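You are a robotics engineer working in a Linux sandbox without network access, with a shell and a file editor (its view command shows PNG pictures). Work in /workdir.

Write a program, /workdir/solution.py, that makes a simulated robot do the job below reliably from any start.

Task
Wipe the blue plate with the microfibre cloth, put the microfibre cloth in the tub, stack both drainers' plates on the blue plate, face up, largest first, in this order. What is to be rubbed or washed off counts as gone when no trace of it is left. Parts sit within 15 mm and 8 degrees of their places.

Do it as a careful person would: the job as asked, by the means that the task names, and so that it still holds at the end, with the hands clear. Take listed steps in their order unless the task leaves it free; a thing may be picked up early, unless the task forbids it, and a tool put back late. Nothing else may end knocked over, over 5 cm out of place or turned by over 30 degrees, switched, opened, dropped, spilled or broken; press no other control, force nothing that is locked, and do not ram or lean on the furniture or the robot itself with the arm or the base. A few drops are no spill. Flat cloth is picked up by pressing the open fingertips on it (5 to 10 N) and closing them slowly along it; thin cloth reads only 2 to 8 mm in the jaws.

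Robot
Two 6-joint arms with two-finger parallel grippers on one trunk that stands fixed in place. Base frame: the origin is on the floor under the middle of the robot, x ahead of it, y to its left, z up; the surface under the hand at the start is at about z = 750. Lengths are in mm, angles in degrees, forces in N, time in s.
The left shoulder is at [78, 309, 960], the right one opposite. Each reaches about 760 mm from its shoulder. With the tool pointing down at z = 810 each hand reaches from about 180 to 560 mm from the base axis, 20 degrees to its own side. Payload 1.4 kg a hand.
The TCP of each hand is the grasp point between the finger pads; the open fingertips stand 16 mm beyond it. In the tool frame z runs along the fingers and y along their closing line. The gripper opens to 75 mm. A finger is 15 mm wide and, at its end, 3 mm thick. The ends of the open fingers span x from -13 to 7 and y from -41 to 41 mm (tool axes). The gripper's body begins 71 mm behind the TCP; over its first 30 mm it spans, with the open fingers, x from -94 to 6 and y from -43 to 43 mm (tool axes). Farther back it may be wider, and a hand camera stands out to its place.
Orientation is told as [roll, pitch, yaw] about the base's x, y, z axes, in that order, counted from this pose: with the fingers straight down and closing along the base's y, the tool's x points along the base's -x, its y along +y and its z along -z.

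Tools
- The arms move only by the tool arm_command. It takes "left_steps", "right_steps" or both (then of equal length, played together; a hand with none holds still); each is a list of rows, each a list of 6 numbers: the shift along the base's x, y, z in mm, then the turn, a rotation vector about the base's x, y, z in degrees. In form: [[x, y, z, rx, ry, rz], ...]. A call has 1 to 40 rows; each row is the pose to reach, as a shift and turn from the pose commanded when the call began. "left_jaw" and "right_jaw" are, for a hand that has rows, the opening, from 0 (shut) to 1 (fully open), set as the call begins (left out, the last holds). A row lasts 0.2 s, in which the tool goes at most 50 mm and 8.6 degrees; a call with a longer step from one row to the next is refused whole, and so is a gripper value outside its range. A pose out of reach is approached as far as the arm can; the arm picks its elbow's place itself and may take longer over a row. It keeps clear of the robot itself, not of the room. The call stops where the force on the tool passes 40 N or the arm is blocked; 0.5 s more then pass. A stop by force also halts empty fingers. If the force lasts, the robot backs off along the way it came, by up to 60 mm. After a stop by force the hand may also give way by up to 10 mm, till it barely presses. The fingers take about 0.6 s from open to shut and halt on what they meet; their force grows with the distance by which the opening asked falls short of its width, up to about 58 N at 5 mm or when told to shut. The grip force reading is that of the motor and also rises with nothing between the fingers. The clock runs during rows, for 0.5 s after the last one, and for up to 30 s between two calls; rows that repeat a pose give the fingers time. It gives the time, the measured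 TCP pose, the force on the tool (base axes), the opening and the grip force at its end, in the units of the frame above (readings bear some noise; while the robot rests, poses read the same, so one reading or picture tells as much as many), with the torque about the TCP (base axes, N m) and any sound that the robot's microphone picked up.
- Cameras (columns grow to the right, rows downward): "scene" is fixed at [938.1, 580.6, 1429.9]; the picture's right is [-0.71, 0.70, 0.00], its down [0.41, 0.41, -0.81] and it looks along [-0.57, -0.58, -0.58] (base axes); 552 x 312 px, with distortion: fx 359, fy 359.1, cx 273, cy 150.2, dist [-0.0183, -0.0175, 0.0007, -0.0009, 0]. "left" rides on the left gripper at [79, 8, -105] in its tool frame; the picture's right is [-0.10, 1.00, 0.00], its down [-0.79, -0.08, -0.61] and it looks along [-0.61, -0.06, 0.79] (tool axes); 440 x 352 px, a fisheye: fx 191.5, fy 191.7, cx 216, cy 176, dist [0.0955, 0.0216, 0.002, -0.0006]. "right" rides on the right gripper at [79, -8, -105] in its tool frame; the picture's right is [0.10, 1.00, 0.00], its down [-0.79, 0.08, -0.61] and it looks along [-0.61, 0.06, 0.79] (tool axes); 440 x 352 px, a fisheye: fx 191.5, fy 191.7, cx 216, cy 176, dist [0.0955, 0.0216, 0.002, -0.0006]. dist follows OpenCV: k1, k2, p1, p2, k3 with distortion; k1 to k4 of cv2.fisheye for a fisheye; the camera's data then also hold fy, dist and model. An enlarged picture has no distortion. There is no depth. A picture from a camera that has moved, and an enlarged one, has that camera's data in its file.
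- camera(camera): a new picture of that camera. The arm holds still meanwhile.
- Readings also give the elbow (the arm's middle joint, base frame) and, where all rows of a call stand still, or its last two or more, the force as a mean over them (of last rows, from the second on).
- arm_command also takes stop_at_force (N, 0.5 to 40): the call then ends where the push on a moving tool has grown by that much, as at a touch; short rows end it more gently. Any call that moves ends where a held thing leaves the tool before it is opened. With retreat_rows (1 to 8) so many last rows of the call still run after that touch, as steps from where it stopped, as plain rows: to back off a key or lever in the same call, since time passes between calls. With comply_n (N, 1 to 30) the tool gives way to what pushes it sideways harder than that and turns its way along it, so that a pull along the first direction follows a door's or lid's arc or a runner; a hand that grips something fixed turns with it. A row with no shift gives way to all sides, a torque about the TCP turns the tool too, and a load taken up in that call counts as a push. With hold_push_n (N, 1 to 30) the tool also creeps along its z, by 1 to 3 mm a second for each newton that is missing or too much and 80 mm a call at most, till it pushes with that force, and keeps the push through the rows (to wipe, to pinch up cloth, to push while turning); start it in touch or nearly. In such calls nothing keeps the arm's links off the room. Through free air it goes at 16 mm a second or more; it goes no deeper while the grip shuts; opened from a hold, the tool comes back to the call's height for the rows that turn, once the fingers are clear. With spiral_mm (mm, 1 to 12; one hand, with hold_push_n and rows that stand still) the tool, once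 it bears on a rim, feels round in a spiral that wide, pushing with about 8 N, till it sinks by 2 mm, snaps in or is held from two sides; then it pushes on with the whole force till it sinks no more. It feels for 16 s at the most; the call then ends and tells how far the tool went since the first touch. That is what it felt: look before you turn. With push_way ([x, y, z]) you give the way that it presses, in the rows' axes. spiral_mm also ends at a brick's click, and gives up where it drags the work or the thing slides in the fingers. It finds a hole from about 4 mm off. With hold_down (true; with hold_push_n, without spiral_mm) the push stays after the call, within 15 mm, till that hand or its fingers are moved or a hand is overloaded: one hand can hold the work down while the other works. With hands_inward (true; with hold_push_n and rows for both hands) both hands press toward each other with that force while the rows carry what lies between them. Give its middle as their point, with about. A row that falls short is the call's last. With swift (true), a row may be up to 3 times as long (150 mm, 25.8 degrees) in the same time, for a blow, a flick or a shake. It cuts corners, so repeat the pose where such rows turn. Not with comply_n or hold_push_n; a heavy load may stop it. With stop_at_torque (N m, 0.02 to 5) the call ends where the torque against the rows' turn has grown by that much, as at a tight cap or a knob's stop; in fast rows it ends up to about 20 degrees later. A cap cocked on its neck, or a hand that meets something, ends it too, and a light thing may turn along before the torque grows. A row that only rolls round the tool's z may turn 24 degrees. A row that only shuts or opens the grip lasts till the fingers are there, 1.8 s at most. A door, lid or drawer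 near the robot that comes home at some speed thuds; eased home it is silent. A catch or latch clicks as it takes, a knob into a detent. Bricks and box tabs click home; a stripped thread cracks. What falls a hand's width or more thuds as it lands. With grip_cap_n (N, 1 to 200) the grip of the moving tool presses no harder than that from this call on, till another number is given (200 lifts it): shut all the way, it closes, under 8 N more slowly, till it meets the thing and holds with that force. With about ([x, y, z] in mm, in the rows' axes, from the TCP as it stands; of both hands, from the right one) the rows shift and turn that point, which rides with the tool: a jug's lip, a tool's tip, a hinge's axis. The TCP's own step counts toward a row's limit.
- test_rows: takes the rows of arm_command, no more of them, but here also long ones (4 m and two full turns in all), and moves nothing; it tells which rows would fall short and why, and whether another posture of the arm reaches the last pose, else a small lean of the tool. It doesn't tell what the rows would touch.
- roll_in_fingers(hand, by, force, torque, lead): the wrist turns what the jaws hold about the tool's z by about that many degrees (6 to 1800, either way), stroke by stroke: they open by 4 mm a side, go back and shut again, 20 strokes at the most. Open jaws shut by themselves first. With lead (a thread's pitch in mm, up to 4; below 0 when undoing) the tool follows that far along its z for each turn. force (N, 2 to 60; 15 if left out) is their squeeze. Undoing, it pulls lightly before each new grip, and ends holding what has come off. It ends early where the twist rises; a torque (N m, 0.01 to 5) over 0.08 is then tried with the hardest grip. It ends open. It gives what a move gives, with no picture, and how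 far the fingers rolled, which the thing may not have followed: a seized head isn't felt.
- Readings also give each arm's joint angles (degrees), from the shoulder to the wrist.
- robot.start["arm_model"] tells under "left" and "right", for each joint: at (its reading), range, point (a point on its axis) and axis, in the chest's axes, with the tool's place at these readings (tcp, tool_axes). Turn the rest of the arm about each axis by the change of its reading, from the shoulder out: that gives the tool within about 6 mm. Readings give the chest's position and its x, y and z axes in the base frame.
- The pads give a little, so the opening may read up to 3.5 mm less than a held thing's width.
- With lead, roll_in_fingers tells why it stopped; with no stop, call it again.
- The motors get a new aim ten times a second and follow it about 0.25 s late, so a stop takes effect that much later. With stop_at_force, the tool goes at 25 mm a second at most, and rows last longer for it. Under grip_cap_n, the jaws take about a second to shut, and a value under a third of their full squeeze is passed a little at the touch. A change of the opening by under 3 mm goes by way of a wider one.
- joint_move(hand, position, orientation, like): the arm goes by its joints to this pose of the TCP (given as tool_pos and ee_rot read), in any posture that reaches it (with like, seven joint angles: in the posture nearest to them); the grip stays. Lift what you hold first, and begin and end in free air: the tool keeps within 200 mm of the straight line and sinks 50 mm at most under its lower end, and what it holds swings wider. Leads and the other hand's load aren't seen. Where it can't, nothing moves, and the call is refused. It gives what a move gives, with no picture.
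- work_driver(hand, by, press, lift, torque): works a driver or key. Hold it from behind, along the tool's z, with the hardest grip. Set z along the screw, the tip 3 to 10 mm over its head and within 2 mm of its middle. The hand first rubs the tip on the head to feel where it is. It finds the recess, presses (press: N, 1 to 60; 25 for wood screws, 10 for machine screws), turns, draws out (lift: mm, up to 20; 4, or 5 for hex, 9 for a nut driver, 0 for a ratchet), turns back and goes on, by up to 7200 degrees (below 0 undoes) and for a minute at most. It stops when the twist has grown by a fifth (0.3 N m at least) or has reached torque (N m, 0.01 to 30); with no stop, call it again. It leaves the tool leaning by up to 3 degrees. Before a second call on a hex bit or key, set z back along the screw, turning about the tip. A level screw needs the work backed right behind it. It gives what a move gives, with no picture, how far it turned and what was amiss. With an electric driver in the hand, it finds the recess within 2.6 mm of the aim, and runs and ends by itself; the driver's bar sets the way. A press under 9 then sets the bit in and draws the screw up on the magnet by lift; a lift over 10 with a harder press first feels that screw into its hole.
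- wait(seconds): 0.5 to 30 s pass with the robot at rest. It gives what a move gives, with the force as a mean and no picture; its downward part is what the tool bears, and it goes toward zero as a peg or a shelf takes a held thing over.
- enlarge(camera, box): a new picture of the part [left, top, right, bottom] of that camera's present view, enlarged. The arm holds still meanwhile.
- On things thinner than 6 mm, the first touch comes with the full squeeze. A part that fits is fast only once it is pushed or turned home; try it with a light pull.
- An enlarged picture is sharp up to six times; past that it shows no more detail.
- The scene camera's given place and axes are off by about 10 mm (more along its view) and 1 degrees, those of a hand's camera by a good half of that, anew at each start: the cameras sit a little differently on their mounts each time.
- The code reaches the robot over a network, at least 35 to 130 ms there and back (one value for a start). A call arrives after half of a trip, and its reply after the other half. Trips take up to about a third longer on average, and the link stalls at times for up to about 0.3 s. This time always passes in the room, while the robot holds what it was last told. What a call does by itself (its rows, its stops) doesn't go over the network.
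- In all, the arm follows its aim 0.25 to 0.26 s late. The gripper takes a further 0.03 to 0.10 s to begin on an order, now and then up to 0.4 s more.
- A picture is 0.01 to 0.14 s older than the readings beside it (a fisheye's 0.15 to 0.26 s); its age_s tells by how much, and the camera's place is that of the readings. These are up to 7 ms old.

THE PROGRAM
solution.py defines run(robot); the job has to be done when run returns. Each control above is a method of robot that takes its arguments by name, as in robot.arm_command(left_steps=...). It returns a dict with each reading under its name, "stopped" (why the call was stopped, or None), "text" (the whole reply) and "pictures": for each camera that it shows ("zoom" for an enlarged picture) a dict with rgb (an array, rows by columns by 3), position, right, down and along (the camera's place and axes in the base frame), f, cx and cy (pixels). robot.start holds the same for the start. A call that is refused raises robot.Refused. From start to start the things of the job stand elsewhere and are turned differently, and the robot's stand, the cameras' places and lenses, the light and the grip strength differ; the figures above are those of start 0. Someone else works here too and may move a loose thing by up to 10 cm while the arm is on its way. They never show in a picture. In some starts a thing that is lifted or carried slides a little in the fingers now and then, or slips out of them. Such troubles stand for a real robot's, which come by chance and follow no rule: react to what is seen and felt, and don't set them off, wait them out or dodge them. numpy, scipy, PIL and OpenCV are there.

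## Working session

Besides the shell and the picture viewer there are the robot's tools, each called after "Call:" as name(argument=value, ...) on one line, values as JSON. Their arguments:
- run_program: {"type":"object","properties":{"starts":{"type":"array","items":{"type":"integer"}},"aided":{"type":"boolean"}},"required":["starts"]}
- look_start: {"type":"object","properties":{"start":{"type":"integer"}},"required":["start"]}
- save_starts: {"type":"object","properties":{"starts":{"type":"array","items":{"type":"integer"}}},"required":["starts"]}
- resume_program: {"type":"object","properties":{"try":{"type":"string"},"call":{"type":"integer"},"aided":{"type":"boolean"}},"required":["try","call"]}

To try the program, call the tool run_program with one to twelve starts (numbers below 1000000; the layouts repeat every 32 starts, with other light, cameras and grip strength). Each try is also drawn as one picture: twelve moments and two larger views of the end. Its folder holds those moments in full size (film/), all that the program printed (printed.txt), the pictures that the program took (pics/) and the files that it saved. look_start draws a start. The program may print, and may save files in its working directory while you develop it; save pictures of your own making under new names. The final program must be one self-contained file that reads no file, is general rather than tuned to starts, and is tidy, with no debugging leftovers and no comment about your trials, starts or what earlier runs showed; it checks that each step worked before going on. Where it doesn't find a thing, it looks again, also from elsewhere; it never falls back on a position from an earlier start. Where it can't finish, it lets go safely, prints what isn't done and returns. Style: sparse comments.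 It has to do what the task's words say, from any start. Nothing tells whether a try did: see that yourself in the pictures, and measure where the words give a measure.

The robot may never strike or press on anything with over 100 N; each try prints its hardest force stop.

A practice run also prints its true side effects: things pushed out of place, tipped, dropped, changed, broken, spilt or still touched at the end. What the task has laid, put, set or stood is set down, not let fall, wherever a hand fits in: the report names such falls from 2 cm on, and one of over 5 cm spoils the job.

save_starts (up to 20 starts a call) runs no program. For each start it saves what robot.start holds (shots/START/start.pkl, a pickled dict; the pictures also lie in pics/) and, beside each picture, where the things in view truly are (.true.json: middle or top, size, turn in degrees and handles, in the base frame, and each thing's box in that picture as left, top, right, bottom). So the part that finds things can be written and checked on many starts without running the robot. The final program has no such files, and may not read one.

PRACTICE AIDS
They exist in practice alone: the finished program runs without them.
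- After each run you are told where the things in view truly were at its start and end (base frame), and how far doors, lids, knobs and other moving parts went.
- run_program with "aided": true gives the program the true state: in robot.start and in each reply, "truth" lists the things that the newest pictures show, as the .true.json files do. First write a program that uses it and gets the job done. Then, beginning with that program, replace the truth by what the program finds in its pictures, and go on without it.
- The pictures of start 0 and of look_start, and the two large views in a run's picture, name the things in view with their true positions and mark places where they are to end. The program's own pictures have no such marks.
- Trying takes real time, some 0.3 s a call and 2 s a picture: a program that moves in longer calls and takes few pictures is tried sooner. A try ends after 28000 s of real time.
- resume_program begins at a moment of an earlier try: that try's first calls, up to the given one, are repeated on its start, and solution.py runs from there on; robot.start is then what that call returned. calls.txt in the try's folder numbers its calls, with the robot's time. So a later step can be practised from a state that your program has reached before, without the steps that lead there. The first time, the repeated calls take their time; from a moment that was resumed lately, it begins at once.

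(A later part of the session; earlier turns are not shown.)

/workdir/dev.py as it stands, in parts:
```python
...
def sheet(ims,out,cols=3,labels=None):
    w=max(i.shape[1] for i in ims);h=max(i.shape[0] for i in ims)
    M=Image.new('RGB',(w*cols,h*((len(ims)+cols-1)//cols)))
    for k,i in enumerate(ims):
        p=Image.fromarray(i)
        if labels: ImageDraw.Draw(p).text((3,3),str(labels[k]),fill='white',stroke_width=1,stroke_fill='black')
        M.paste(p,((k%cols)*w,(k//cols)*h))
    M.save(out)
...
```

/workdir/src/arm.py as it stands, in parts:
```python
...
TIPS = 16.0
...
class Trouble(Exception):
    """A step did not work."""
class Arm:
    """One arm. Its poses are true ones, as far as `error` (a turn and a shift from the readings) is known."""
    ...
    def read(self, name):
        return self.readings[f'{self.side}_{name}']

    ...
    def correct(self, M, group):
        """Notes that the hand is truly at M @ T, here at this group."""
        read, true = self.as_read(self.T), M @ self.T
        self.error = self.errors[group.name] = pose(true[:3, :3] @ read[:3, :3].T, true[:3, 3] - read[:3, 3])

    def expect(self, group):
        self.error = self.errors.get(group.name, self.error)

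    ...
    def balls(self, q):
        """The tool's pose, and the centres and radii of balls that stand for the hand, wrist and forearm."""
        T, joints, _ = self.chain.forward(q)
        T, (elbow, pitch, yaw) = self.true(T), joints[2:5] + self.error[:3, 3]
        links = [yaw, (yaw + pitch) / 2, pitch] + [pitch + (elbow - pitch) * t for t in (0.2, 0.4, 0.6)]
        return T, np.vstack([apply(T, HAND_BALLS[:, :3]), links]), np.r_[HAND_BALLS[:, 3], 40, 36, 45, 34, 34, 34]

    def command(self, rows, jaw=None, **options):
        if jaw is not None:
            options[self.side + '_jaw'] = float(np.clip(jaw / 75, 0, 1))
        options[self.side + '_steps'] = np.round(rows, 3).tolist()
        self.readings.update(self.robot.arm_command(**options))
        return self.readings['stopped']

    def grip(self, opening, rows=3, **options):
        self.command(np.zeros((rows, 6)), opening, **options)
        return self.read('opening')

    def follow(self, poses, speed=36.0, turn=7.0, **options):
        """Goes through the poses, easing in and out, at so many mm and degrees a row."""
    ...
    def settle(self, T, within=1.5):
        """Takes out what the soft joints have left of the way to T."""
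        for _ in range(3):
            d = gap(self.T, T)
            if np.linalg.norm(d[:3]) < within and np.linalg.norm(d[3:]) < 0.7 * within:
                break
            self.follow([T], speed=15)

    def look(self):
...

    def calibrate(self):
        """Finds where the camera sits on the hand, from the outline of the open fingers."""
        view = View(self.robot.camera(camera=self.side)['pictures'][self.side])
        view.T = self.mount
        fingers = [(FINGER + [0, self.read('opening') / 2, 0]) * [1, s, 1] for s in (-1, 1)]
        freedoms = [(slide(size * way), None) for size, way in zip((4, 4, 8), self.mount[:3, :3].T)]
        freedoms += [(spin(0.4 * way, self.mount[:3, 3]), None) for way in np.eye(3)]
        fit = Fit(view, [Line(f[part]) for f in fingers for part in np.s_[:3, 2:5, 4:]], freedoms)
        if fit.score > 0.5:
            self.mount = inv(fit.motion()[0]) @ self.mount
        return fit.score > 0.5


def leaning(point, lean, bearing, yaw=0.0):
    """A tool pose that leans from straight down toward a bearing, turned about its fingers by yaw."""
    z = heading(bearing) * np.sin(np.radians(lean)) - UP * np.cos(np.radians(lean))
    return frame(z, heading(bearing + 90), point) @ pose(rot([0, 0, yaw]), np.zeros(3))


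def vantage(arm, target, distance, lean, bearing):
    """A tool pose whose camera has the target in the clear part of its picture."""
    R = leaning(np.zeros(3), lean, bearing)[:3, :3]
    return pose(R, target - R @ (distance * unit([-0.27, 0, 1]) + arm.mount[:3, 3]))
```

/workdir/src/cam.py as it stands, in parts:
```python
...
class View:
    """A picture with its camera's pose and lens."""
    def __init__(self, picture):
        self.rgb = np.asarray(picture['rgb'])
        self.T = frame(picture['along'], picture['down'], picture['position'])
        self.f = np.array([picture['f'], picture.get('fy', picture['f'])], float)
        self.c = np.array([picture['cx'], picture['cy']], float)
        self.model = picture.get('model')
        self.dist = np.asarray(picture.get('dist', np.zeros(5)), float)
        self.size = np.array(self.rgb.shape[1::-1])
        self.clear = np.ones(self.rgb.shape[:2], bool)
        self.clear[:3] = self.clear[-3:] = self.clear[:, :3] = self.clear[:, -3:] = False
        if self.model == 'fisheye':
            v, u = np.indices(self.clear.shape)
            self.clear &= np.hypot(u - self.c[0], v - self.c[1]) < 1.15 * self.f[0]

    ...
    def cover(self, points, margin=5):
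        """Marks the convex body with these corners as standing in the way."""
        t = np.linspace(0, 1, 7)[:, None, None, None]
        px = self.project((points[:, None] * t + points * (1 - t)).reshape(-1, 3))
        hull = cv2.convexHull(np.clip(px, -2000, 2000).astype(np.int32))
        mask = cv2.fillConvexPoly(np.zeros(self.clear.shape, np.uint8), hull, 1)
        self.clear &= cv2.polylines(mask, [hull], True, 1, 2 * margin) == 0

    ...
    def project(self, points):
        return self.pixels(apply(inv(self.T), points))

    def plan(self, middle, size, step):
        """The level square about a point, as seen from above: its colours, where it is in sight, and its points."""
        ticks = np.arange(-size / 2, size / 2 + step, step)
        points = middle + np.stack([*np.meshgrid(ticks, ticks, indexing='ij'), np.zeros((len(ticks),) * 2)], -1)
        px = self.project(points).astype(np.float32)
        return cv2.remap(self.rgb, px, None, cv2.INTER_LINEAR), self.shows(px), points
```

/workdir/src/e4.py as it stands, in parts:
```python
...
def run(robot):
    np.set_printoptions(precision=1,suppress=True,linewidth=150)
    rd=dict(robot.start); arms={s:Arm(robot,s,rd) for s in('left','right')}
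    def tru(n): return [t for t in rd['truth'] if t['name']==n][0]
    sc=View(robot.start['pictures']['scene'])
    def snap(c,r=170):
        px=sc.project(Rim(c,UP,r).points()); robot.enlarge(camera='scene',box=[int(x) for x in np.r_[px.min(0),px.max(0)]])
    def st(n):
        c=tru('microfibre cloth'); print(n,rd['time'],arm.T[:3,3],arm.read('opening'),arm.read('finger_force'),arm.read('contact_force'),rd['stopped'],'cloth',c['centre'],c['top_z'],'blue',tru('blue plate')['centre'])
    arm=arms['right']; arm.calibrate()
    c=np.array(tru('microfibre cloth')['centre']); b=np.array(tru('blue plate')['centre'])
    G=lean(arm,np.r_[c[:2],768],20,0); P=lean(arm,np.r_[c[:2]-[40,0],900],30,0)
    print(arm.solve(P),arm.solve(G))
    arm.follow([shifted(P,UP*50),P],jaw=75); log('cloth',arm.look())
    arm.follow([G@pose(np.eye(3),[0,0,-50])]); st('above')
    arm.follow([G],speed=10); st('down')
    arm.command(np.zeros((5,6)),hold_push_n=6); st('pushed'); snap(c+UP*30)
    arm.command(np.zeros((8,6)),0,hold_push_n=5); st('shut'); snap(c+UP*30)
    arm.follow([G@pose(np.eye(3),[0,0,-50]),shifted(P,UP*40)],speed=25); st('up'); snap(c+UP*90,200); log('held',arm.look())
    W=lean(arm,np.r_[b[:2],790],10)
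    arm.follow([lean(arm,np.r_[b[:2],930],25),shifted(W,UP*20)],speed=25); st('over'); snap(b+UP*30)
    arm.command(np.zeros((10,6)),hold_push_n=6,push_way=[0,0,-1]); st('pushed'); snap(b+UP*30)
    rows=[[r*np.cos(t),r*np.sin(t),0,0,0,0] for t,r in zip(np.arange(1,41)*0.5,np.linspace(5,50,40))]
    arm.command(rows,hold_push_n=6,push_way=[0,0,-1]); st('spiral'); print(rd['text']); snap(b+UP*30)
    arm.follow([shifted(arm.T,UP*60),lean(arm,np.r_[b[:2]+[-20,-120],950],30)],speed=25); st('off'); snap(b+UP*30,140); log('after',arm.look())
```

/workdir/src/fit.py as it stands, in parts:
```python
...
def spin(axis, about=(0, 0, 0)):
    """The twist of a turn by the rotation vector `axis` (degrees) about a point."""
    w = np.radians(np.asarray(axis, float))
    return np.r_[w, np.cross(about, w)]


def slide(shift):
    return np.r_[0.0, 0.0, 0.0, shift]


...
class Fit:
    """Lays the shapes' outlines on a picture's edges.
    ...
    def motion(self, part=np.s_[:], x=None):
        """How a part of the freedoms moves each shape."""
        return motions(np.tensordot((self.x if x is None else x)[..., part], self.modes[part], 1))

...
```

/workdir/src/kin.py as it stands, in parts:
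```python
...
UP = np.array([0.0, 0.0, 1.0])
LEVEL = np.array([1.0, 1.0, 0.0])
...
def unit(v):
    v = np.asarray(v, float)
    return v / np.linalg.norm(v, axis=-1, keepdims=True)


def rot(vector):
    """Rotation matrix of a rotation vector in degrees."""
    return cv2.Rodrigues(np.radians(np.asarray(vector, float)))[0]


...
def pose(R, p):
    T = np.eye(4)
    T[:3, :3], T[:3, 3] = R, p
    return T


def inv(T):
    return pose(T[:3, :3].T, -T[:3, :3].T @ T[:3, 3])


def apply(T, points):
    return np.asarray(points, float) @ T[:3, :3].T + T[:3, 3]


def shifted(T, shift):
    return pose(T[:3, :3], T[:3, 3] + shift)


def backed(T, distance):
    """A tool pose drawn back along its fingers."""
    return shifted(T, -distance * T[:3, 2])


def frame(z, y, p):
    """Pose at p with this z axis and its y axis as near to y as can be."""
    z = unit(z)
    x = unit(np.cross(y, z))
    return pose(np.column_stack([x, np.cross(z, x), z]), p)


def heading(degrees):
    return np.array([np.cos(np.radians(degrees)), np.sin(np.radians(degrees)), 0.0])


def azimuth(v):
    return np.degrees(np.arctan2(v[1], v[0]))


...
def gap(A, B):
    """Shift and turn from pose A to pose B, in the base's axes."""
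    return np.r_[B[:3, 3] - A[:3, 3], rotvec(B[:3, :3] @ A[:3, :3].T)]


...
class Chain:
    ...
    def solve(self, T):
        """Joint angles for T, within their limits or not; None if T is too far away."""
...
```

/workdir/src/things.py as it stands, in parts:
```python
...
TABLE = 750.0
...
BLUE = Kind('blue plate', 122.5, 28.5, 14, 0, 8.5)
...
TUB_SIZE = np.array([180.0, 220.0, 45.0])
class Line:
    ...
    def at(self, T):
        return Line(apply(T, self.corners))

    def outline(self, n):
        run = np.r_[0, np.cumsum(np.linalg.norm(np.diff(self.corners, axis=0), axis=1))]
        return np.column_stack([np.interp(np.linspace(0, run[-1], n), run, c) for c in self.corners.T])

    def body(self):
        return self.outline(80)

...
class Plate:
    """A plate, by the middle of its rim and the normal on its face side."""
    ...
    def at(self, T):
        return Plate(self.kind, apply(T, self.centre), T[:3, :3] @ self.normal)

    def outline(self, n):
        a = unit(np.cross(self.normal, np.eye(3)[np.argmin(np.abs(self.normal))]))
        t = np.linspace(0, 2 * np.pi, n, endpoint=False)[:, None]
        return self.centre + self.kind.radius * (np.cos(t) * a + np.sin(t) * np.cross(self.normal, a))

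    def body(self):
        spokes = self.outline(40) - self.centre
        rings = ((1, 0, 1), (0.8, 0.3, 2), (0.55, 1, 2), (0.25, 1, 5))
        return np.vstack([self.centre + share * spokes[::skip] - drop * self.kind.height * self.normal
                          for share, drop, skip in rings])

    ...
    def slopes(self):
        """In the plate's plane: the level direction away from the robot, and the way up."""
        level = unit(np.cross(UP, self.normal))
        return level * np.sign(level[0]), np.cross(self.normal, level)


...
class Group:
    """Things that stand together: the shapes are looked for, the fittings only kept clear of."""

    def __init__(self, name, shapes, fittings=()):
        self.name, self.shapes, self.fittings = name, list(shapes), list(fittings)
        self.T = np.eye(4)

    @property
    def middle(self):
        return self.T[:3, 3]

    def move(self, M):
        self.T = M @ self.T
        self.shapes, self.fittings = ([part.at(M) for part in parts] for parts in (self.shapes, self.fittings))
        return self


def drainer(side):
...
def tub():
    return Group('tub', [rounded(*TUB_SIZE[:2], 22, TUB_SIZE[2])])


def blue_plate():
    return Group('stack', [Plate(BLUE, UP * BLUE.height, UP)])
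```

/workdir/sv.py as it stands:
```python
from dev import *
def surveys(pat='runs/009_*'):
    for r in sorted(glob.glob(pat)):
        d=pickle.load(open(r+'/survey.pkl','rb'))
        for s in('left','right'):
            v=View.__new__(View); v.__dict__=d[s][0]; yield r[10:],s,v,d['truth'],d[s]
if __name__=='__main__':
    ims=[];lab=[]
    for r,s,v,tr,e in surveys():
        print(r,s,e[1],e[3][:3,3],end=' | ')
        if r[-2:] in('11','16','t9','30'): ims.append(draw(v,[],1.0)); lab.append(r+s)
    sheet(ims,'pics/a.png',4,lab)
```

```bash
cd /workdir && cat > t7.py <<'E'
from sv import *
ims=[];lab=[]
for r,s,v,tr,e in surveys():
    if s!='right': continue
    c=np.array([t for t in tr if t['name']=='microfibre cloth'][0]['centre']); b=np.array([t for t in tr if t['name']=='blue plate'][0]['centre'])
    rgb,seen,P=v.plan(np.r_[c[:2]+[-40,60],772],520,2)
    hsv=cv2.cvtColor(rgb,cv2.COLOR_RGB2HSV_FULL).astype(float); h=hsv[...,0]*360/256
    tab=seen&(h<40)&(h>5)&(hsv[...,1]>90)&(hsv[...,2]>50)
    m=np.median(rgb[tab],0); near=np.linalg.norm(P[...,:2]-c[:2]-[15,0],axis=-1)<45
    y=near&(hsv[...,1]>130)&(h>40); g=near&(hsv[...,1]<110)
    bl=np.linalg.norm(P[...,:2]-b[:2],axis=-1)<100
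    print(r,'table',m,(m/m[0]*100).round(),'yellow',np.median(rgb[y],0),'grey',np.median(rgb[g],0),'blue',np.median(rgb[bl&seen],0), 'shadow',np.median(rgb[seen&(h<45)&(hsv[...,1]>90)&(hsv[...,2]<50)],0))
    ims.append(np.ascontiguousarray(rgb[::-1,::-1])); lab.append(r)
sheet(ims,'pics/a.png',6,lab)
E
python3 t7.py
```

```text
tart11 table [106.  63.  39.] [100.  59.  37.] yellow [97. 85. 25.] grey [28. 27. 23.] blue [ 39.  62. 106.] shadow [37. 22.  6.]
tart14 table [91. 56. 36.] [100.  62.  40.] yellow [94. 84. 26.] grey [27.5 26.  21. ] blue [35. 56. 98.] shadow [37. 22.  8.]
tart16 table [100.  60.  37.] [100.  60.  37.] yellow [67. 60. 20.] grey [28.5 26.5 22. ] blue [ 45.  63. 108.] shadow [32. 20.  7.]
tart18 table [99. 59. 36.] [100.  60.  36.] yellow [99. 86. 29.] grey [29. 26. 23.] blue [ 49.  63. 105.] shadow [35. 22.  9.]
tart2 table [102.  63.  38.] [100.  62.  37.] yellow [76. 68. 25.] grey [29. 28. 23.] blue [ 41.  64. 109.] shadow [32. 21.  6.]
tart23 table [101.  57.  33.] [100.  56.  33.] yellow [90. 76. 19.] grey [28. 25. 20.] blue [39. 57. 93.] shadow [30. 17.  4.]
tart24 table [86. 53. 33.] [100.  62.  38.] yellow [97. 88. 27.] grey [21. 20. 18.] blue [30. 53. 95.] shadow [32. 19.  5.]
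tart27 table [96. 60. 37.] [100.  62.  39.] yellow [79. 74. 21.] grey [27. 29. 24.] blue [ 42.  62. 107.] shadow [33. 21.  7.]
tart30 table [119.  72.  46.] [100.  61.  39.] yellow [117. 103.  33.] grey [32. 30. 25.] blue [ 58.  75. 128.] shadow [35. 22.  8.]
tart31 table [84. 52. 33.] [100.  62.  39.] yellow [80. 73. 24.] grey [24. 24. 21.] blue [38. 56. 99.] shadow [30. 18.  7.]
tart33 table [106.  65.  39.] [100.  61.  37.] yellow [89. 80. 22.] grey [26. 25. 22.] blue [ 39.  62. 106.] shadow [30. 19.  5.]
tart9 table [92. 55. 33.] [100.  60.  36.] yellow [94. 80. 26.] grey [29. 27. 22.] blue [44. 59. 99.] shadow [36. 22.  9.]
```

View /workdir/pics/a.png

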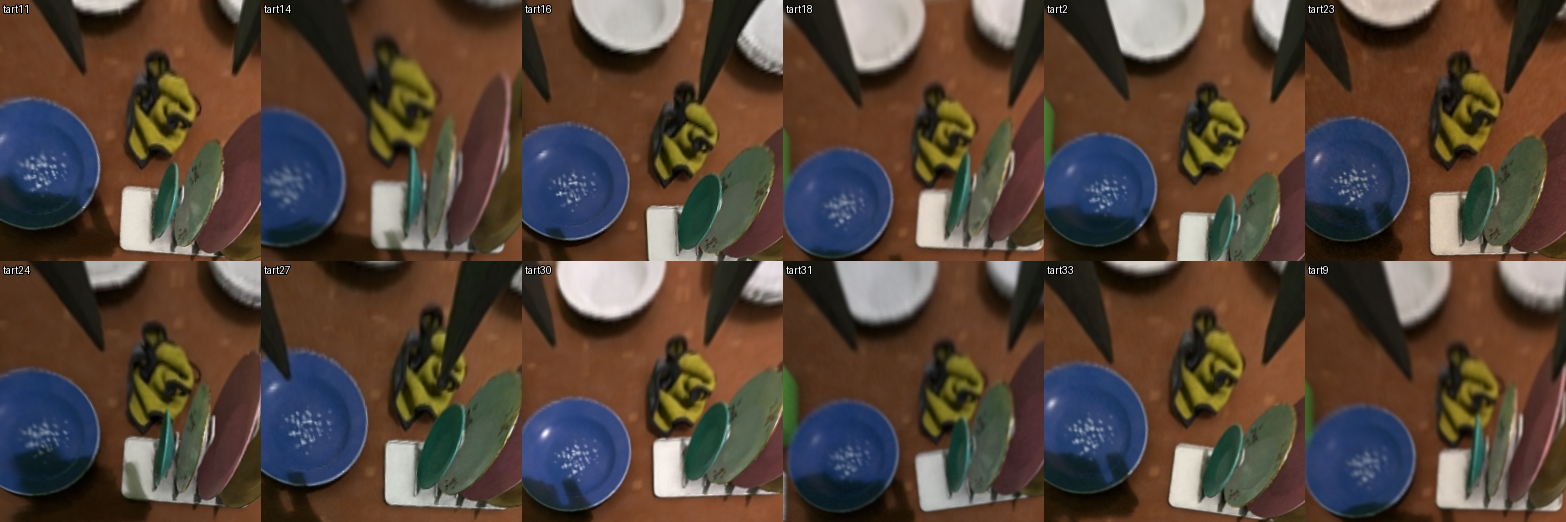

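```bash
cd /workdir && cat > src/room.py <<'E'


# ---------------------------------------------------------------- seeing the table and moving over it

class Room:
    """What is known of the things on the table, and the moves and looks that go by it."""

    def __init__(self, robot):
        self.robot = robot
        readings = dict(robot.start)
        self.arms = [Arm(robot, side, readings) for side in ('left', 'right')]
        self.stack, self.tub = blue_plate(), tub()
        self.racks = {arm: drainer(arm.side) for arm in self.arms}
        self.groups = []

    def other(self, arm):
        return self.arms[arm is self.arms[0]]

    def plates(self, but=None):
        return [shape for group in self.groups if group is not but for shape in group.shapes
                if isinstance(shape, Plate)]

    def obstacles(self, spare=()):
        parts = [part for group in self.groups for part in group.shapes + group.fittings if part not in spare]
        return cKDTree(np.vstack([np.zeros(3)] + [part.body() for part in parts]))

    @staticmethod
    def slack(arm, q, obstacles, load=None):
        """Millimetres to the nearest thing in this posture, a degree to a joint limit counting as three."""
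        margin = arm.chain.margin(q)
        if margin < 0:
            return 3 * margin - 30
        T, centres, radii = arm.balls(q)
        if load:
            extra = load(T)
            centres, radii = np.vstack([centres, extra]), np.r_[radii, np.zeros(len(extra))]
        return min(3 * margin, (np.minimum(obstacles.query(centres)[0], centres[:, 2] - TABLE) - radii).min())

    def choose(self, arm, options, spare=(), load=None, enough=25):
        """The best of several (cost, poses): cheap, within reach and clear of things."""
        obstacles = self.obstacles(spare)
        best, worth, room = None, -np.inf, -np.inf
        for cost, poses in sorted(options, key=lambda option: option[0]):
            if enough - cost <= worth:
                break
            least = min(self.slack(arm, arm.solve(T), obstacles, load) for T in poses)
            if min(least, enough) - cost > worth:
                best, worth, room = poses, min(least, enough) - cost, least
        if room < -3:
            raise Trouble(f'no room for the {arm.side} hand')
        return best

    def travel(self, arm, goal, load=None, **options):
        """Goes to a pose by the joints, raising the arm on the way as much as is needed."""
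        start, end = arm.q, arm.solve(goal)
        if arm.chain.margin(end) < 0:
            raise Trouble(f'out of the {arm.side} hand\'s reach')
        obstacles, t = self.obstacles(), np.linspace(0, 1, 21)[1:, None]
        best, least = None, np.inf
        for shoulder in (0, 5, 10, 16, 24):
            for elbow in (0, 12, -12):
                for first, last in ((0, 1), (0.25, 1), (0, 0.75), (0.25, 0.75)):
                    cost = shoulder + abs(elbow) / 2 + 8 * (1 + first - last)
                    if cost >= least:
                        continue
                    bump = np.minimum(1, 3.5 * np.minimum(t, 1 - t)) * [0, -shoulder, elbow, 0, 0, 0]
                    route = start + (end - start) * np.clip((t - first) / (last - first), 0, 1) + bump
                    slack = np.array([self.slack(arm, q, obstacles, load) for q in route])
                    cost += (np.maximum(0, 40 - slack) ** 2).sum() / 25
                    if cost < least:
                        best, least = route, cost
        arm.follow([arm.balls(q)[0] for q in best[:-1]] + [goal], **options)

    def park(self, arm):
        self.travel(arm, leaning([280, -250 * arm.sign, 1020], 25, 0))

    def face(self, arm, target, distance, side=0.0, load=None, **options):
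        """Brings the hand's camera before a point; `side` turns the direction that it is seen from."""
        ahead = azimuth(target - arm.chain.base) + side
        views = [(lean / 4 + abs(turn) / 4 + further / 8, [vantage(arm, target, distance + further, lean, ahead + turn)])
                 for lean in range(5, 60, 10) for turn in range(-45, 46, 15) for further in (0, 50, 100)]
        self.travel(arm, self.choose(arm, views, load=load, enough=40)[0], load, **options)

    def sight(self, arm, group, doubt=1.0, stray=3.0, own=(), screens=(), view=None):
        """Fits a group to a picture and corrects both its place and the hand's. Searches widely if need be.

        doubt scales how far the hand may be off, stray is how far the group may be, and `own` are the freedoms
        of its single shapes. Gives each shape's share that was found, or None.
        """
        view = view or arm.look()
        eye, best = view.T[:3, 3], None
        for scale, reach, tries in ((doubt, stray, 3000), (1.0, 65, 9000)):
            freedoms = [(spin(2.5 * scale * way, eye), None) for way in np.eye(3)]
            freedoms += [(slide(7 * scale * way), None) for way in np.eye(3)]
            freedoms += [(slide(reach * way), None) for way in np.eye(3)[:2]]
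            freedoms += [(spin(min(reach / 3, 9) * UP, group.middle), None), *own]
            fit = Fit(view, group.shapes, freedoms, self.plates(but=group) + list(screens), tries)
            if best is None or fit.score > best.score + 0.08:
                best = fit
            if best.score > 0.65:
                break
        if best.score < 0.45:
            return None
        back = inv(best.motion(np.s_[:6])[0])
        shapes = [shape.at(back @ M) for shape, M in zip(group.shapes, best.motion())]
        group.move(back @ best.motion(np.s_[:9])[0]).shapes = shapes
        arm.correct(back, group)
        view.T = back @ view.T
        return best.found

    def find(self, arm, group, load=None, **options):
        """Sights a group from where the hand is, or else from other sides."""
        for side in (0, -35, 35, None):
            found = self.sight(arm, group, **options)
            if found is not None:
                return found
            if side is None:
                raise Trouble(f'the {group.name} is not to be seen')
            self.face(arm, group.middle + 40 * UP, 380, side, load)
            options.update(doubt=1.0, view=None, screens=())

    def survey(self):
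        """Raises the hands, and searches the table before the robot for the plate, the drainers and the tub."""
        for arm in self.arms:
            if arm.T[2, 3] < 980:
                arm.follow([shifted(arm.T, UP * (990 - arm.T[2, 3]))], jaw=75)
            arm.follow([leaning([280, -170 * arm.sign, 1020], 25, 0)], jaw=75)
            arm.calibrate()
        left = self.arms[0]
        wanted = [(left, self.stack, 470, 0, 0), (left, self.tub, 610, 230, 0)]
        wanted[1:1] = [(arm, self.racks[arm], 390, -310 * arm.sign, 90 * arm.sign) for arm in self.arms]
        for arm, group, x, y, yaw in wanted:
            self.find(arm, group.move(pose(rot(yaw * UP), [x, y, TABLE]) @ inv(group.T)), stray=65)
            self.groups.append(group)
        self.find(self.other(left), self.stack, stray=8)

    def cloth_patch(self, view, height):
        """The points of a level plane behind which a picture shows the cloth, with their depths inside that patch."""
        for rack in self.racks.values():
            for part in rack.shapes + rack.fittings:
                view.cover(part.outline(12), 4)
        rgb, shown, points = view.plan([500, 0, height], 1100, 3)
        r, g, b = np.moveaxis(cv2.GaussianBlur(rgb, (0, 0), 1) + 1.0, -1, 0)
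        yellow, grey = b < 0.55 * g, (g < 85) & (b < 1.2 * g)
        mask = shown & (g > 0.76 * r) & (g < 1.25 * r) & (yellow | grey) & (np.abs(points[..., 0] - 520) < 260)
        mask = cv2.morphologyEx(mask.astype(np.uint8), cv2.MORPH_CLOSE, np.ones((3, 3)))
        mask = cv2.morphologyEx(mask, cv2.MORPH_OPEN, np.ones((5, 5)))
        count, labels = cv2.connectedComponents(mask)
        votes = np.bincount(labels.ravel(), (mask * (1 + 4 * yellow)).ravel(), count)
        patch = (labels == votes.argmax()) & (mask > 0)
        if patch.sum() * 9 < 2500:
            return None
        return points[patch], cv2.distanceTransform(patch.astype(np.uint8), cv2.DIST_L2, 3)[patch]
E
cat > src/cloth.py <<'E'


# ---------------------------------------------------------------- the cloth

def hanging(T):
    """Points that stand for the cloth hanging from a hand."""
    return T[:3, 3] + [radius * heading(a) - drop * UP for radius, drop in ((45, 40), (55, 100))
                       for a in range(0, 360, 45)]


class Wiping:
    """Wipes the blue plate and puts the cloth in the tub."""

    def __init__(self, room):
        self.room = room
        self.holder = None
        self.spot = None
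        self.wiped = self.stowed = False

    def locate(self, arm):
        """The middle of the cloth as this hand sees it now, or None."""
        patch = self.room.cloth_patch(arm.look(), TABLE + 28)
        return None if patch is None else np.average(patch[0], 0, patch[1])

    def floor(self, point):
        """The point of the table, the plate's well or the tub's floor under a point."""
        for group, radius, height in ((self.room.stack, 110, BLUE.floor), (self.room.tub, 100, 4)):
            if np.linalg.norm((point - group.middle) * LEVEL) < radius:
                return point * LEVEL + (TABLE + height) * UP
        return point * LEVEL + TABLE * UP

    def stance(self, arm, point, radius=0.0):
        """The most upright pose in which the hand can work within a radius about a point, and above it."""
        ahead = azimuth(point - arm.chain.base)
        shifts = [np.zeros(3), 60 * UP] + [radius * heading(ahead + a) for a in range(0, 360, 60) if radius]
        options = [(lean / 3 + abs(turn) / 10, [leaning(point + shift, lean, ahead + turn) for shift in shifts])
                   for lean in range(5, 60, 5) for turn in range(-70, 71, 10)]
        return self.room.choose(arm, options, self.room.stack.shapes + self.room.tub.shapes)[0]

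    def reaches(self, arm, point):
        try:
            self.stance(arm, self.floor(point) + 30 * UP)
        except Trouble:
            return False
        return True

    def above(self, arm, T, height):
        """A pose at that height over T, leaning as little more as the arm needs."""
        point, way = T[:3, 3] * LEVEL + height * UP, azimuth(-T[:3, 0])
        lean, back = np.degrees(np.arccos(-T[2, 2])), unit((arm.chain.base - T[:3, 3]) * LEVEL)
        options = [(more / 2 + near / 2, [leaning(point + near * back, lean + more, way)])
                   for more in range(0, 45, 5) for near in (0, 20, 40)]
        return self.room.choose(arm, options)[0]

    def search(self):
        """Finds the cloth with either hand, from where they are and then from over the table."""
        for y in (None, 0, 200):
            for arm in self.room.arms[::-1]:
                if y is not None:
                    self.room.face(arm, np.array([560, -y * arm.sign, TABLE]), 400)
                spot = self.locate(arm)
                if y is not None:
                    self.room.park(arm)
                if spot is not None:
                    return spot
        raise Trouble('the cloth is not to be seen')

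    def take(self, first):
        """Pinches up the cloth, with the hand `first` if that reaches it."""
        room = self.room
        spot = self.search() if self.spot is None else self.spot
        self.spot = None
        arm = first if self.reaches(first, spot) else room.other(first)
        room.park(room.other(arm))
        for _ in range(4):
            room.face(arm, spot, 240, jaw=75)
            before, spot = spot, self.locate(arm)
            if spot is None:
                raise Trouble('the cloth is gone from its place')
            if np.linalg.norm(spot - before) < 30:
                break
        T = self.stance(arm, self.floor(spot) + 32 * UP)
        room.travel(arm, shifted(T, 60 * UP))
        arm.follow([T], speed=15)
        arm.command(np.zeros((6, 6)), hold_push_n=5, push_way=[0, 0, -1])
        arm.command(np.zeros((6, 6)), 0, grip_cap_n=18)
        arm.grip(0, grip_cap_n=200)
        arm.follow([shifted(T, 60 * UP), self.above(arm, T, TABLE + 190)], speed=25)
        if arm.read('opening') < 1.2:
            raise Trouble('the cloth did not come up')
        self.holder = arm

    def lower(self, arm, group, height, radius=0.0):
        """Brings the hanging cloth over the middle of a group, and down till the hand is at that height."""
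        room = self.room
        for _ in range(3):
            before = group.middle.copy()
            T = self.stance(arm, before * LEVEL + height * UP, radius)
            room.travel(arm, self.above(arm, T, TABLE + 190), hanging, speed=28)
            room.find(arm, group, hanging)
            if np.linalg.norm(group.middle - before) < 20:
                break
        T = self.stance(arm, group.middle * LEVEL + height * UP, radius)
        arm.follow([self.above(arm, T, TABLE + 180), shifted(T, 60 * UP), T], speed=20)
        return T

    def wipe(self, arm):
        T = self.lower(arm, self.room.stack, TABLE + 62, 55)
        push = dict(hold_push_n=6, push_way=[0, 0, -1])
        arm.command(np.zeros((7, 6)), **push)
        t = np.linspace(0, 1, 41)[1:]
        for way in (1, -1):
            radii = 55 * np.minimum(1, np.minimum(t / 0.5, (1 - t) / 0.1))
            centring = (T[:3, 3] - arm.T[:3, 3]) * LEVEL
            rows = [np.r_[centring * s + r * heading(way * 1150 * s), 0, 0, 0] for r, s in zip(radii, t)]
            if arm.command(rows, **push):
                raise Trouble(f'the wiping was {arm.readings["stopped"]}')
        arm.follow([shifted(T, 60 * UP), self.above(arm, T, TABLE + 190)], speed=25)

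    def specks(self, arm):
        """How many crumbs this hand's camera sees on the blue plate."""
        room = self.room
        room.find(arm, room.stack)
        well = Plate(BLUE._replace(radius=80), room.stack.middle + BLUE.floor * UP, UP)
        view = arm.magnify(well.outline(24))
        rgb, shown, points = view.plan(well.centre, 160, 0.5)
        return 0

    def aside(self, arm):
        """Holds the cloth beside the plate, where it does not hide it."""
        middle = self.room.stack.middle * LEVEL + (TABLE + 190) * UP
        options = [(abs(way - 75) / 5 + lean / 5, [leaning(middle + 190 * heading(-way * arm.sign), lean, 0)])
                   for way in range(30, 190, 15) for lean in range(20, 60, 10)]
        self.room.travel(arm, self.room.choose(arm, options, load=hanging)[0], hanging, speed=28)

    def lay(self, arm, group):
        T = self.lower(arm, group, TABLE + 58)
        arm.grip(75, 4)
        self.holder, self.spot = None, T[:3, 3]
        arm.follow([shifted(T, 60 * UP)], speed=20)

    def in_tub(self, arm):
        room = self.room
        room.face(arm, room.tub.middle + 30 * UP, 280)
        view = arm.look()
        room.find(arm, room.tub, view=view)
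        patch = room.cloth_patch(view, TABLE + TUB_SIZE[2])
        if patch is None:
            self.spot = None
            return False
        self.spot = np.average(patch[0], 0, patch[1])
        outside = (np.abs(apply(inv(room.tub.T), patch[0])[:, :2]) > TUB_SIZE[:2] / 2 + 5).any(1)
        return outside.mean() < 0.03

    def step(self):
        """Does what is due next."""
        room, arm = self.room, self.holder
        left, right = room.arms
        if arm is None:
            self.take(left if self.wiped else right)
        elif not self.wiped:
            self.wipe(arm)
            self.aside(arm)
            self.wiped = self.specks(room.other(arm)) == 0
        elif self.reaches(arm, room.tub.middle):
            self.lay(arm, room.tub)
            self.stowed = self.in_tub(arm)
        else:
            self.lay(arm, room.stack)
E
cat > src/plates.py <<'E'


# ---------------------------------------------------------------- the plates

RELEASE = 13.0


def grasp(arm, plate, outward):
    """The tool pose that holds a plate's wall where the direction `outward` meets its rim."""
    slope = np.radians(plate.kind.slope)
    wall = outward * np.cos(slope) + plate.normal * np.sin(slope)
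    rim = plate.centre + plate.kind.radius * outward
    return frame(-wall, arm.sign * plate.normal, rim - wall * (plate.kind.grip - TIPS))


def wobble(plate, k, shift, tilt):
    """Freedoms of a plate that lies on another, as shape number k."""
    return ([(slide(size * way), k) for size, way in zip((shift, shift, 0.3 * shift), np.eye(3))]
            + [(spin(tilt * way, plate.centre), k) for way in np.eye(3)[:2]])


def headroom(points, plates):
    """How far the points are above the faces of the plates under them."""
    gaps = [points[:, 2].min() - TABLE]
    for plate in plates:
        height = (points - plate.centre) @ plate.normal
        inward = plate.kind.radius - np.linalg.norm(np.cross(points - plate.centre, plate.normal), axis=1)
        gaps.extend((height + inward * np.tan(np.radians(plate.kind.slope)))[inward > -3])
    return min(gaps)


class Stacking:
    """Moves the plates from the drainers onto the blue plate."""

    def __init__(self, room):
        self.room = room
        self.arm = room.arms[0]
        self.held = None

    def load(self, T):
        return apply(T, self.held.body())

    def sight_rack(self, arm, doubt):
        rack = self.room.racks[arm]
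        own = []
        for k, plate in enumerate(rack.shapes):
            level, up = plate.slopes()
            own += [(slide(3 * doubt * level), k), (spin(1.5 * doubt * up, plate.centre), k),
                    (spin(doubt * level, plate.centre - plate.kind.radius * up), k)]
        found = self.room.find(arm, rack, doubt=doubt, stray=3 * doubt, own=own)
        if found[0] < 0.35:
            raise Trouble(f'the {rack.shapes[0].kind.name} is not in its place')

    def rack_grasp(self, arm):
        plate = self.room.racks[arm].shapes[0]
        level, up = plate.slopes()
        options = []
        for angle in range(0, 45, 5):
            T = grasp(arm, plate, up * np.cos(np.radians(angle)) - level * np.sin(np.radians(angle)))
            options.append((abs(angle - plate.kind.radius / 6) / 2, [T, backed(T, 45)]))
        return self.room.choose(arm, options, [plate], enough=15)[0]

    def pick(self, arm):
        room, rack = self.room, self.room.racks[arm]
        arm.expect(rack)
        for _ in range(3):
            before, T = rack.middle.copy(), self.rack_grasp(arm)
            front = unit(rack.shapes[0].normal * LEVEL)
            views = [(turn / 2, [shifted(backed(T, 80), 60 * front) @ pose(rot([0, -turn, 0]), np.zeros(3))])
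                     for turn in range(0, 40, 5)]
            room.travel(arm, room.choose(arm, views)[0], jaw=22)
            self.sight_rack(arm, 1.0)
            if np.linalg.norm(rack.middle - before) < 20:
                break
        depth = rack.shapes[0].kind.grip
        T = backed(self.rack_grasp(arm), depth + 18)
        arm.follow([shifted(T, 10 * UP), T], speed=25)
        self.sight_rack(arm, 0.4)
        T = self.rack_grasp(arm)
        arm.follow([backed(T, depth + 6)], speed=15)
        arm.settle(backed(T, depth + 6))
        arm.follow([T], speed=12)
        arm.settle(T, 2.5)
        if not 1 < arm.grip(0, 4) < 6.5:
            arm.grip(22)
            arm.follow([backed(arm.T, 50)], speed=15)
            raise Trouble(f'the {rack.shapes[0].kind.name} was not gripped')
        plate = rack.shapes.pop(0)
        self.held = plate.at(inv(T))
        self.lift(arm, plate, T)

    def lift(self, arm, plate, T):
        """Draws the plate up out of its slot, till it is clear of those before it."""
        level, up = plate.slopes()
        tops = [other.centre[2] + other.kind.radius * up[2] for other in self.room.racks[arm].shapes]
        rise = (max(tops + [TABLE + 45]) - TABLE + 35) / up[2]
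        options = []
        for turn in range(0, 50, 5):
            for ahead in (0, 25, 50):
                path = []
                for t in np.linspace(0, 1, 7):
                    R = rot(np.cross(level, up) * turn * t)
                    centre = plate.centre + up * (20 + (rise - 20) * t) + level * ahead * t + 2 * plate.normal
                    path.append(pose(R, centre - R @ plate.centre) @ T)
                options.append((turn / 2 + ahead / 25, path))
        arm.follow(self.room.choose(arm, options), speed=25, turn=5)

    def sight_held(self, arm, view, doubt):
        """Measures how the plate sits in the fingers."""
        T = arm.T
        (x, y, z), point = T[:3, :3].T, T[:3, 3]
        for scale in (doubt, 3.0):
            freedoms = [spin(4 * min(scale, 1) * x, point), spin(7 * scale * y, point), spin(3 * min(scale, 1) * z, point),
                        slide(3 * scale * z), slide(2 * scale * x), slide(1.2 * min(scale, 1) * y)]
            fit = Fit(view, [self.held.at(T)], [(twist, None) for twist in freedoms])
            if fit.score > 0.55:
                self.held = self.held.at(inv(T) @ fit.motion()[0] @ T)
                return
        raise Trouble(f'the {self.held.kind.name} is not seen in the hand')

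    def resting(self):
        """Where the held plate will lie."""
        top, kind = self.room.stack.shapes[-1], self.held.kind
        return Plate(kind, top.centre + (top.kind.floor - top.kind.height + kind.height) * UP, UP)

    def offered(self, bearing, tilt):
        """The tool pose that holds the plate at its resting place, its far edge tilted down."""
        in_hand = frame(self.held.normal, -self.held.centre, self.held.centre)
        return frame(UP, -heading(bearing), self.resting().centre) @ pose(rot([tilt, 0, 0]), np.zeros(3)) @ inv(in_hand)

    def approach(self, arm):
        """The bearing and the least tilt with which the arm can set the plate down."""
        options, ways = [], {}
        for tilt in range(2, 33, 3):
            for bearing in range(-30, 91, 5):
                T = self.offered(bearing * arm.sign, tilt)
                poses = [T, shifted(T, 90 * UP), backed(T, 45)]
                options.append((1.2 * tilt + abs(bearing - 35) / 20, poses))
                ways[id(poses)] = bearing * arm.sign, tilt
        return ways[id(self.room.choose(arm, options, self.room.stack.shapes, enough=22))]

    def sight_stack(self, arm, doubt, view, screens=()):
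        stack = self.room.stack
        own = wobble(stack.shapes[-1], -1, 1.5, 0.4) if len(stack.shapes) > 1 else []
        self.room.find(arm, stack, self.load, doubt=doubt, stray=3 * doubt, own=own, screens=screens, view=view)

    def place(self, arm):
        room, stack, kind = self.room, self.room.stack, self.held.kind
        self.sight_held(arm, arm.look(), 1.0)
        arm.expect(stack)
        for _ in range(3):
            before = stack.middle.copy()
            bearing, tilt = self.approach(arm)
            dip = kind.radius * np.sin(np.radians(tilt))
            hover = shifted(self.offered(bearing, tilt), (dip + 70) * UP)
            room.travel(arm, hover, self.load, speed=28, turn=5.5)
            view = arm.look()
            self.sight_held(arm, view, 0.7)
            self.sight_stack(arm, 1.0, view, [self.held.at(arm.T)])
            if np.linalg.norm(stack.middle - before) < 20:
                break
        arm.follow([shifted(self.offered(bearing, tilt), (dip + 28) * UP)], speed=15)
        view = arm.look()
        self.sight_held(arm, view, 0.5)
        self.sight_stack(arm, 0.4, view, [self.held.at(arm.T)])
        T = self.offered(bearing, tilt)
        depths = np.arange(0, 66, 3.0)
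        finger = [[0, -arm.sign * (RELEASE / 2 + np.interp(s, (0, 25, 69), (2.7, 8.2, 24))), TIPS - s] for s in depths]
        lowest = 1 - headroom(apply(T, finger), stack.shapes)
        touch = max(lowest, 0.85 * dip - 2)
        arm.follow([shifted(T, (touch + 11) * UP)], speed=12)
        arm.follow([shifted(T, touch * UP)], speed=8)
        stack.shapes.append(self.resting())
        self.held = None
        arm.grip(RELEASE)
        T = shifted(T, max(lowest, 10 - dip) * UP)
        out = unit(-T[:3, 2] - 0.5 * np.sin(np.radians(tilt)) * UP)
        arm.follow([T], speed=8)
        arm.follow([shifted(arm.T, (kind.grip + 14) * out)], speed=8)
        arm.follow([shifted(arm.T, 15 * out + 70 * UP)], speed=25)

    def check(self, arm):
        """Whether the top plate lies flat and in the middle of the one under it."""
        stack = self.room.stack
        own = wobble(stack.shapes[-1], -1, 8, 2.5)
        if len(stack.shapes) > 2:
            own += wobble(stack.shapes[-2], -2, 2, 0.5)
        found = self.room.find(arm, stack, doubt=0.8, own=own)
        under, top = stack.shapes[-2:]
        return found[-1] > 0.4 and np.linalg.norm((top.centre - under.centre) * LEVEL) < 12 and top.normal[2] > 0.99

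    def step(self):
        """Stacks the largest of the plates that are left."""
        room = self.room
        arm = max((arm for arm in (self.arm, room.other(self.arm)) if room.racks[arm].shapes),
                  key=lambda arm: room.racks[arm].shapes[0].kind.radius)
        if arm is not self.arm:
            room.park(self.arm)
        self.arm = arm
        self.pick(arm)
        self.place(arm)
        print('check', self.check(arm))
E
cat > src/main.py <<'E'


def run(robot):
    room = Room(robot)
    wiping, stacking = Wiping(room), Stacking(room)
    room.survey()
    for _ in range(8 if CLOTH else 0):
        if wiping.stowed:
            break
        wiping.step()
    if PLATES:
        room.park(room.arms[1])
        while any(rack.shapes for rack in room.racks.values()):
            stacking.step()
    for arm in room.arms:
        room.park(arm)
E
python3 - <<'E'
s=open('/workdir/src/arm.py').read()
s=s.replace('''    def calibrate(self):''','''    def magnify(self, points):
        """An enlarged picture of the part of the view that holds these points."""
        view = self.look()
        px = view.project(points)
        box = np.clip([px.min(0), px.max(0)], 0, view.size - 1)
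        zoom = View(self.robot.enlarge(camera=self.side, box=[int(c) for c in box.ravel()])['pictures']['zoom'])
        zoom.T = view.T @ inv(view.stated) @ zoom.stated
        return zoom

    def calibrate(self):''')
open('/workdir/src/arm.py','w').write(s)
s=open('/workdir/src/cam.py').read()
s=s.replace("self.T = frame(picture","self.T = self.stated = frame(picture")
open('/workdir/src/cam.py','w').write(s)
E
cat > src/debug.py <<'E'


import pickle, traceback, time as _time, functools
np.set_printoptions(precision=1, suppress=True, linewidth=200)
_LOG, _TXT, _ST = [], open('trace.txt', 'w'), dict(depth=0, calls=0, room=None, names=[])
def _say(*a):
    r = _ST['room']; t = r.arms[0].readings['time'] if r else 0
    print('%6.1f c%-3d' % (t, _ST['calls']) + ' ' * _ST['depth'], *a, file=_TXT, flush=True)
def _truth(name, near=None):
    ts = [t for t in _ST['room'].arms[0].readings.get('truth') or [] if t['name'] == name]
    if not ts: return None
    return ts[0] if near is None else min(ts, key=lambda t: np.linalg.norm(np.array(t['centre']) - near))
def _tr():
    st = _ST.get('stacking'); out = ''
    k = _ST.get('kind')
    if k is not None:
        arm = st.arm; t = _truth(k.name, _ST['near']); b = _truth('blue plate')
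        if t:
            _ST['near'] = np.array(t['centre'])
            out = 'T:%s %s tilt %s' % (k.name[:5], np.array(t['centre']) - (np.array(b['centre']) * LEVEL if b else 0), t['tilt'])
    else:
        t = _truth('microfibre cloth'); b = _truth('blue plate')
        if t: out = 'T:cloth %s top %s blue %s' % (t['centre'], t.get('top_z'), b and b['centre'][:2])
    return out
def _wrap(cls, name, after=None):
    f = getattr(cls, name)
    @functools.wraps(f)
    def g(self, *a, **k):
        if cls.__name__ == 'Stacking': _ST['stacking'] = self
        if name == 'pick':
            p = self.room.racks[a[0]].shapes[0]; _ST['kind'], _ST['near'] = p.kind, p.centre
        _say('>', name, *[getattr(x, 'side', None) or getattr(x, 'name', None) or '' for x in a]); _ST['depth'] += 1; _ST['names'].append(name)
        try:
            r = f(self, *a, **k)
            if after: _say('<', name, after(self, r, *a))
            return r
        except Exception as e:
            _say('!!', name, repr(e)); raise
        finally:
            _ST['depth'] -= 1; _ST['names'].pop()
    setattr(cls, name, g)
_init = Room.__init__
def _i(self, robot): _init(self, robot); _ST['room'] = self
Room.__init__ = _i
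_cmd = Arm.command
def _c(self, rows, jaw=None, **o):
    T0 = self.T; r = _cmd(self, rows, jaw, **o); _ST['calls'] += 1
    txt = [l for l in self.readings['text'].split('\n') if any(w in l for w in ('reach', 'sound', 'heard', 'thud', 'clear of', 'slid', 'slip'))]
    _say(self.side[0], 'n%d' % len(rows), '' if jaw is None else 'jaw%d' % jaw, 'push' if 'hold_push_n' in o else '', self.T[:3, 3].round(), 'lag', (np.array(rows[-1][:3]) - gap(T0, self.T)[:3]).round(),
         'op', self.read('opening'), 'F', np.round(self.read('contact_force')), _tr(), r or '', *txt)
    return r
Arm.command = _c
_look = Arm.look
def _l(self): _ST['calls'] += 1; v = _look(self); _ST['view'] = v; return v
Arm.look = _l
def _keep(name, view, *sets):
    d = {k: v for k, v in view.__dict__.items() if k != 'edges'}; d['clear'] = d['clear'].copy()
    _LOG.append((name, d, sets))
    with open('log.pkl', 'ab') as f: pickle.dump(_LOG[-1], f)
_fit = Fit.__init__
def _f(self, view, shapes, freedoms, screens=(), tries=3000):
    _fit(self, view, shapes, freedoms, screens, tries)
    new = [s.at(M) for s, M in zip(shapes, self.motion())]
    name = '/'.join(_ST['names'][-2:])
    _say('fit#%d' % len(_LOG), name, '%.2f' % self.score, self.found, 'x', self.x[:9], '' if tries == 3000 else 'WIDE')
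    _keep(name + ' %.2f' % self.score, view, [s.outline(60) for s in new], [s.outline(60) for s in shapes])
Fit.__init__ = _f
_patch = Room.cloth_patch
def _p(self, view, height):
    r = _patch(self, view, height)
    _say('patch#%d' % len(_LOG), None if r is None else (len(r[0]) * 9, np.average(r[0], 0, r[1])), _tr())
    _keep('patch', view, [] if r is None else [r[0][::5]]); return r
Room.cloth_patch = _p
_mag = Arm.magnify
def _m(self, points):
    z = _mag(self, points); _ST['calls'] += 1; _say('zoom#%d' % len(_LOG)); _keep('zoom', z, [points]); return z
Arm.magnify = _m
def _stack(self, r, *a):
    s = self.room.stack.shapes
    return '%s top-under %s n %s top z %.1f %s' % (r, s[-1].centre - s[-2].centre, s[-1].normal[:2] * 57.3, s[-1].centre[2], _tr())
for _n in 'survey park face'.split(): _wrap(Room, _n)
for _n in 'take wipe aside lay'.split(): _wrap(Wiping, _n)
for _n in 'specks in_tub'.split(): _wrap(Wiping, _n, lambda s, r, *a: r)
_wrap(Wiping, 'stance', lambda s, r, *a: 'lean %.0f bearing %.0f' % (np.degrees(np.arccos(-r[2, 2])), azimuth(-r[:3, 0])))
for _n in 'pick lift place'.split(): _wrap(Stacking, _n)
_wrap(Stacking, 'approach', lambda s, r, *a: r)
_wrap(Stacking, 'sight_held', lambda s, r, *a: 'centre %s slope %.1f pivot %.1f depth %.1f' % (s.held.centre, np.degrees(np.arcsin(-s.held.normal[2])), np.degrees(np.arctan2(s.held.centre[0], np.hypot(*s.held.centre[1:]))), s.held.kind.radius - np.linalg.norm(np.cross(s.held.centre, s.held.normal)) + 16))
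_wrap(Stacking, 'check', _stack)
_run = run
def run(robot):
    try: _run(robot)
    except Exception: _say(traceback.format_exc()); print(traceback.format_exc()[-400:])
E
cat > build.sh <<'E'
#!/bin/bash
# usage: build.sh [final | "python lines to append"]
cd /workdir/src
cat kin.py cam.py fit.py things.py arm.py room.py cloth.py plates.py main.py > ../solution.py
if [ "$1" != final ]; then cat debug.py >> ../solution.py; echo "$1" >> ../solution.py; fi
python3 -m py_compile ../solution.py && wc -l ../solution.py
E
chmod +x build.sh
cat > showlog.py <<'E'
import sys,pickle,numpy as np,cv2
from dev import *
def entries(run):
    L=[]
    with open(run+'/log.pkl','rb') as f:
        while True:
            try: L.append(pickle.load(f))
            except EOFError: return L
def viewof(d):
    v=View.__new__(View); v.__dict__=dict(d); return v
def render(e,scale,mask=False):
    name,d,sets=e; v=viewof(d); im=v.rgb.copy()
    if mask: im[~v.clear]=im[~v.clear]//2+np.array([40,0,0],np.uint8)
    k=scale*440/im.shape[1]; im=cv2.resize(im,None,fx=k,fy=k,interpolation=cv2.INTER_CUBIC)
    for ps,c in list(zip(sets,((255,255,255),(0,255,255))))[:1]:
        for p in ps:
            for u,w in v.project(p):
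                if abs(u)<5000 and abs(w)<5000: cv2.circle(im,(int((u+.5)*k),int((w+.5)*k)),1,(255,0,0),-1)
    return im
if __name__=='__main__':
    scale=float(sys.argv[1]); ims=[];lab=[]
    for a in sys.argv[2:]:
        run,sel=a.split(':',1); L=entries('runs/'+run)
        for k in np.atleast_1d(eval(f'np.arange(len(L))[{sel}]')):
            ims.append(render(L[k],scale)); lab.append(f'{run} {k} {L[k][0]}')
    sheet(ims,'pics/a.png',min(len(ims),int(1800/(440*scale))),lab)
E
./build.sh "CLOTH, PLATES = False, True"
```

```text
1227 ../solution.py
```

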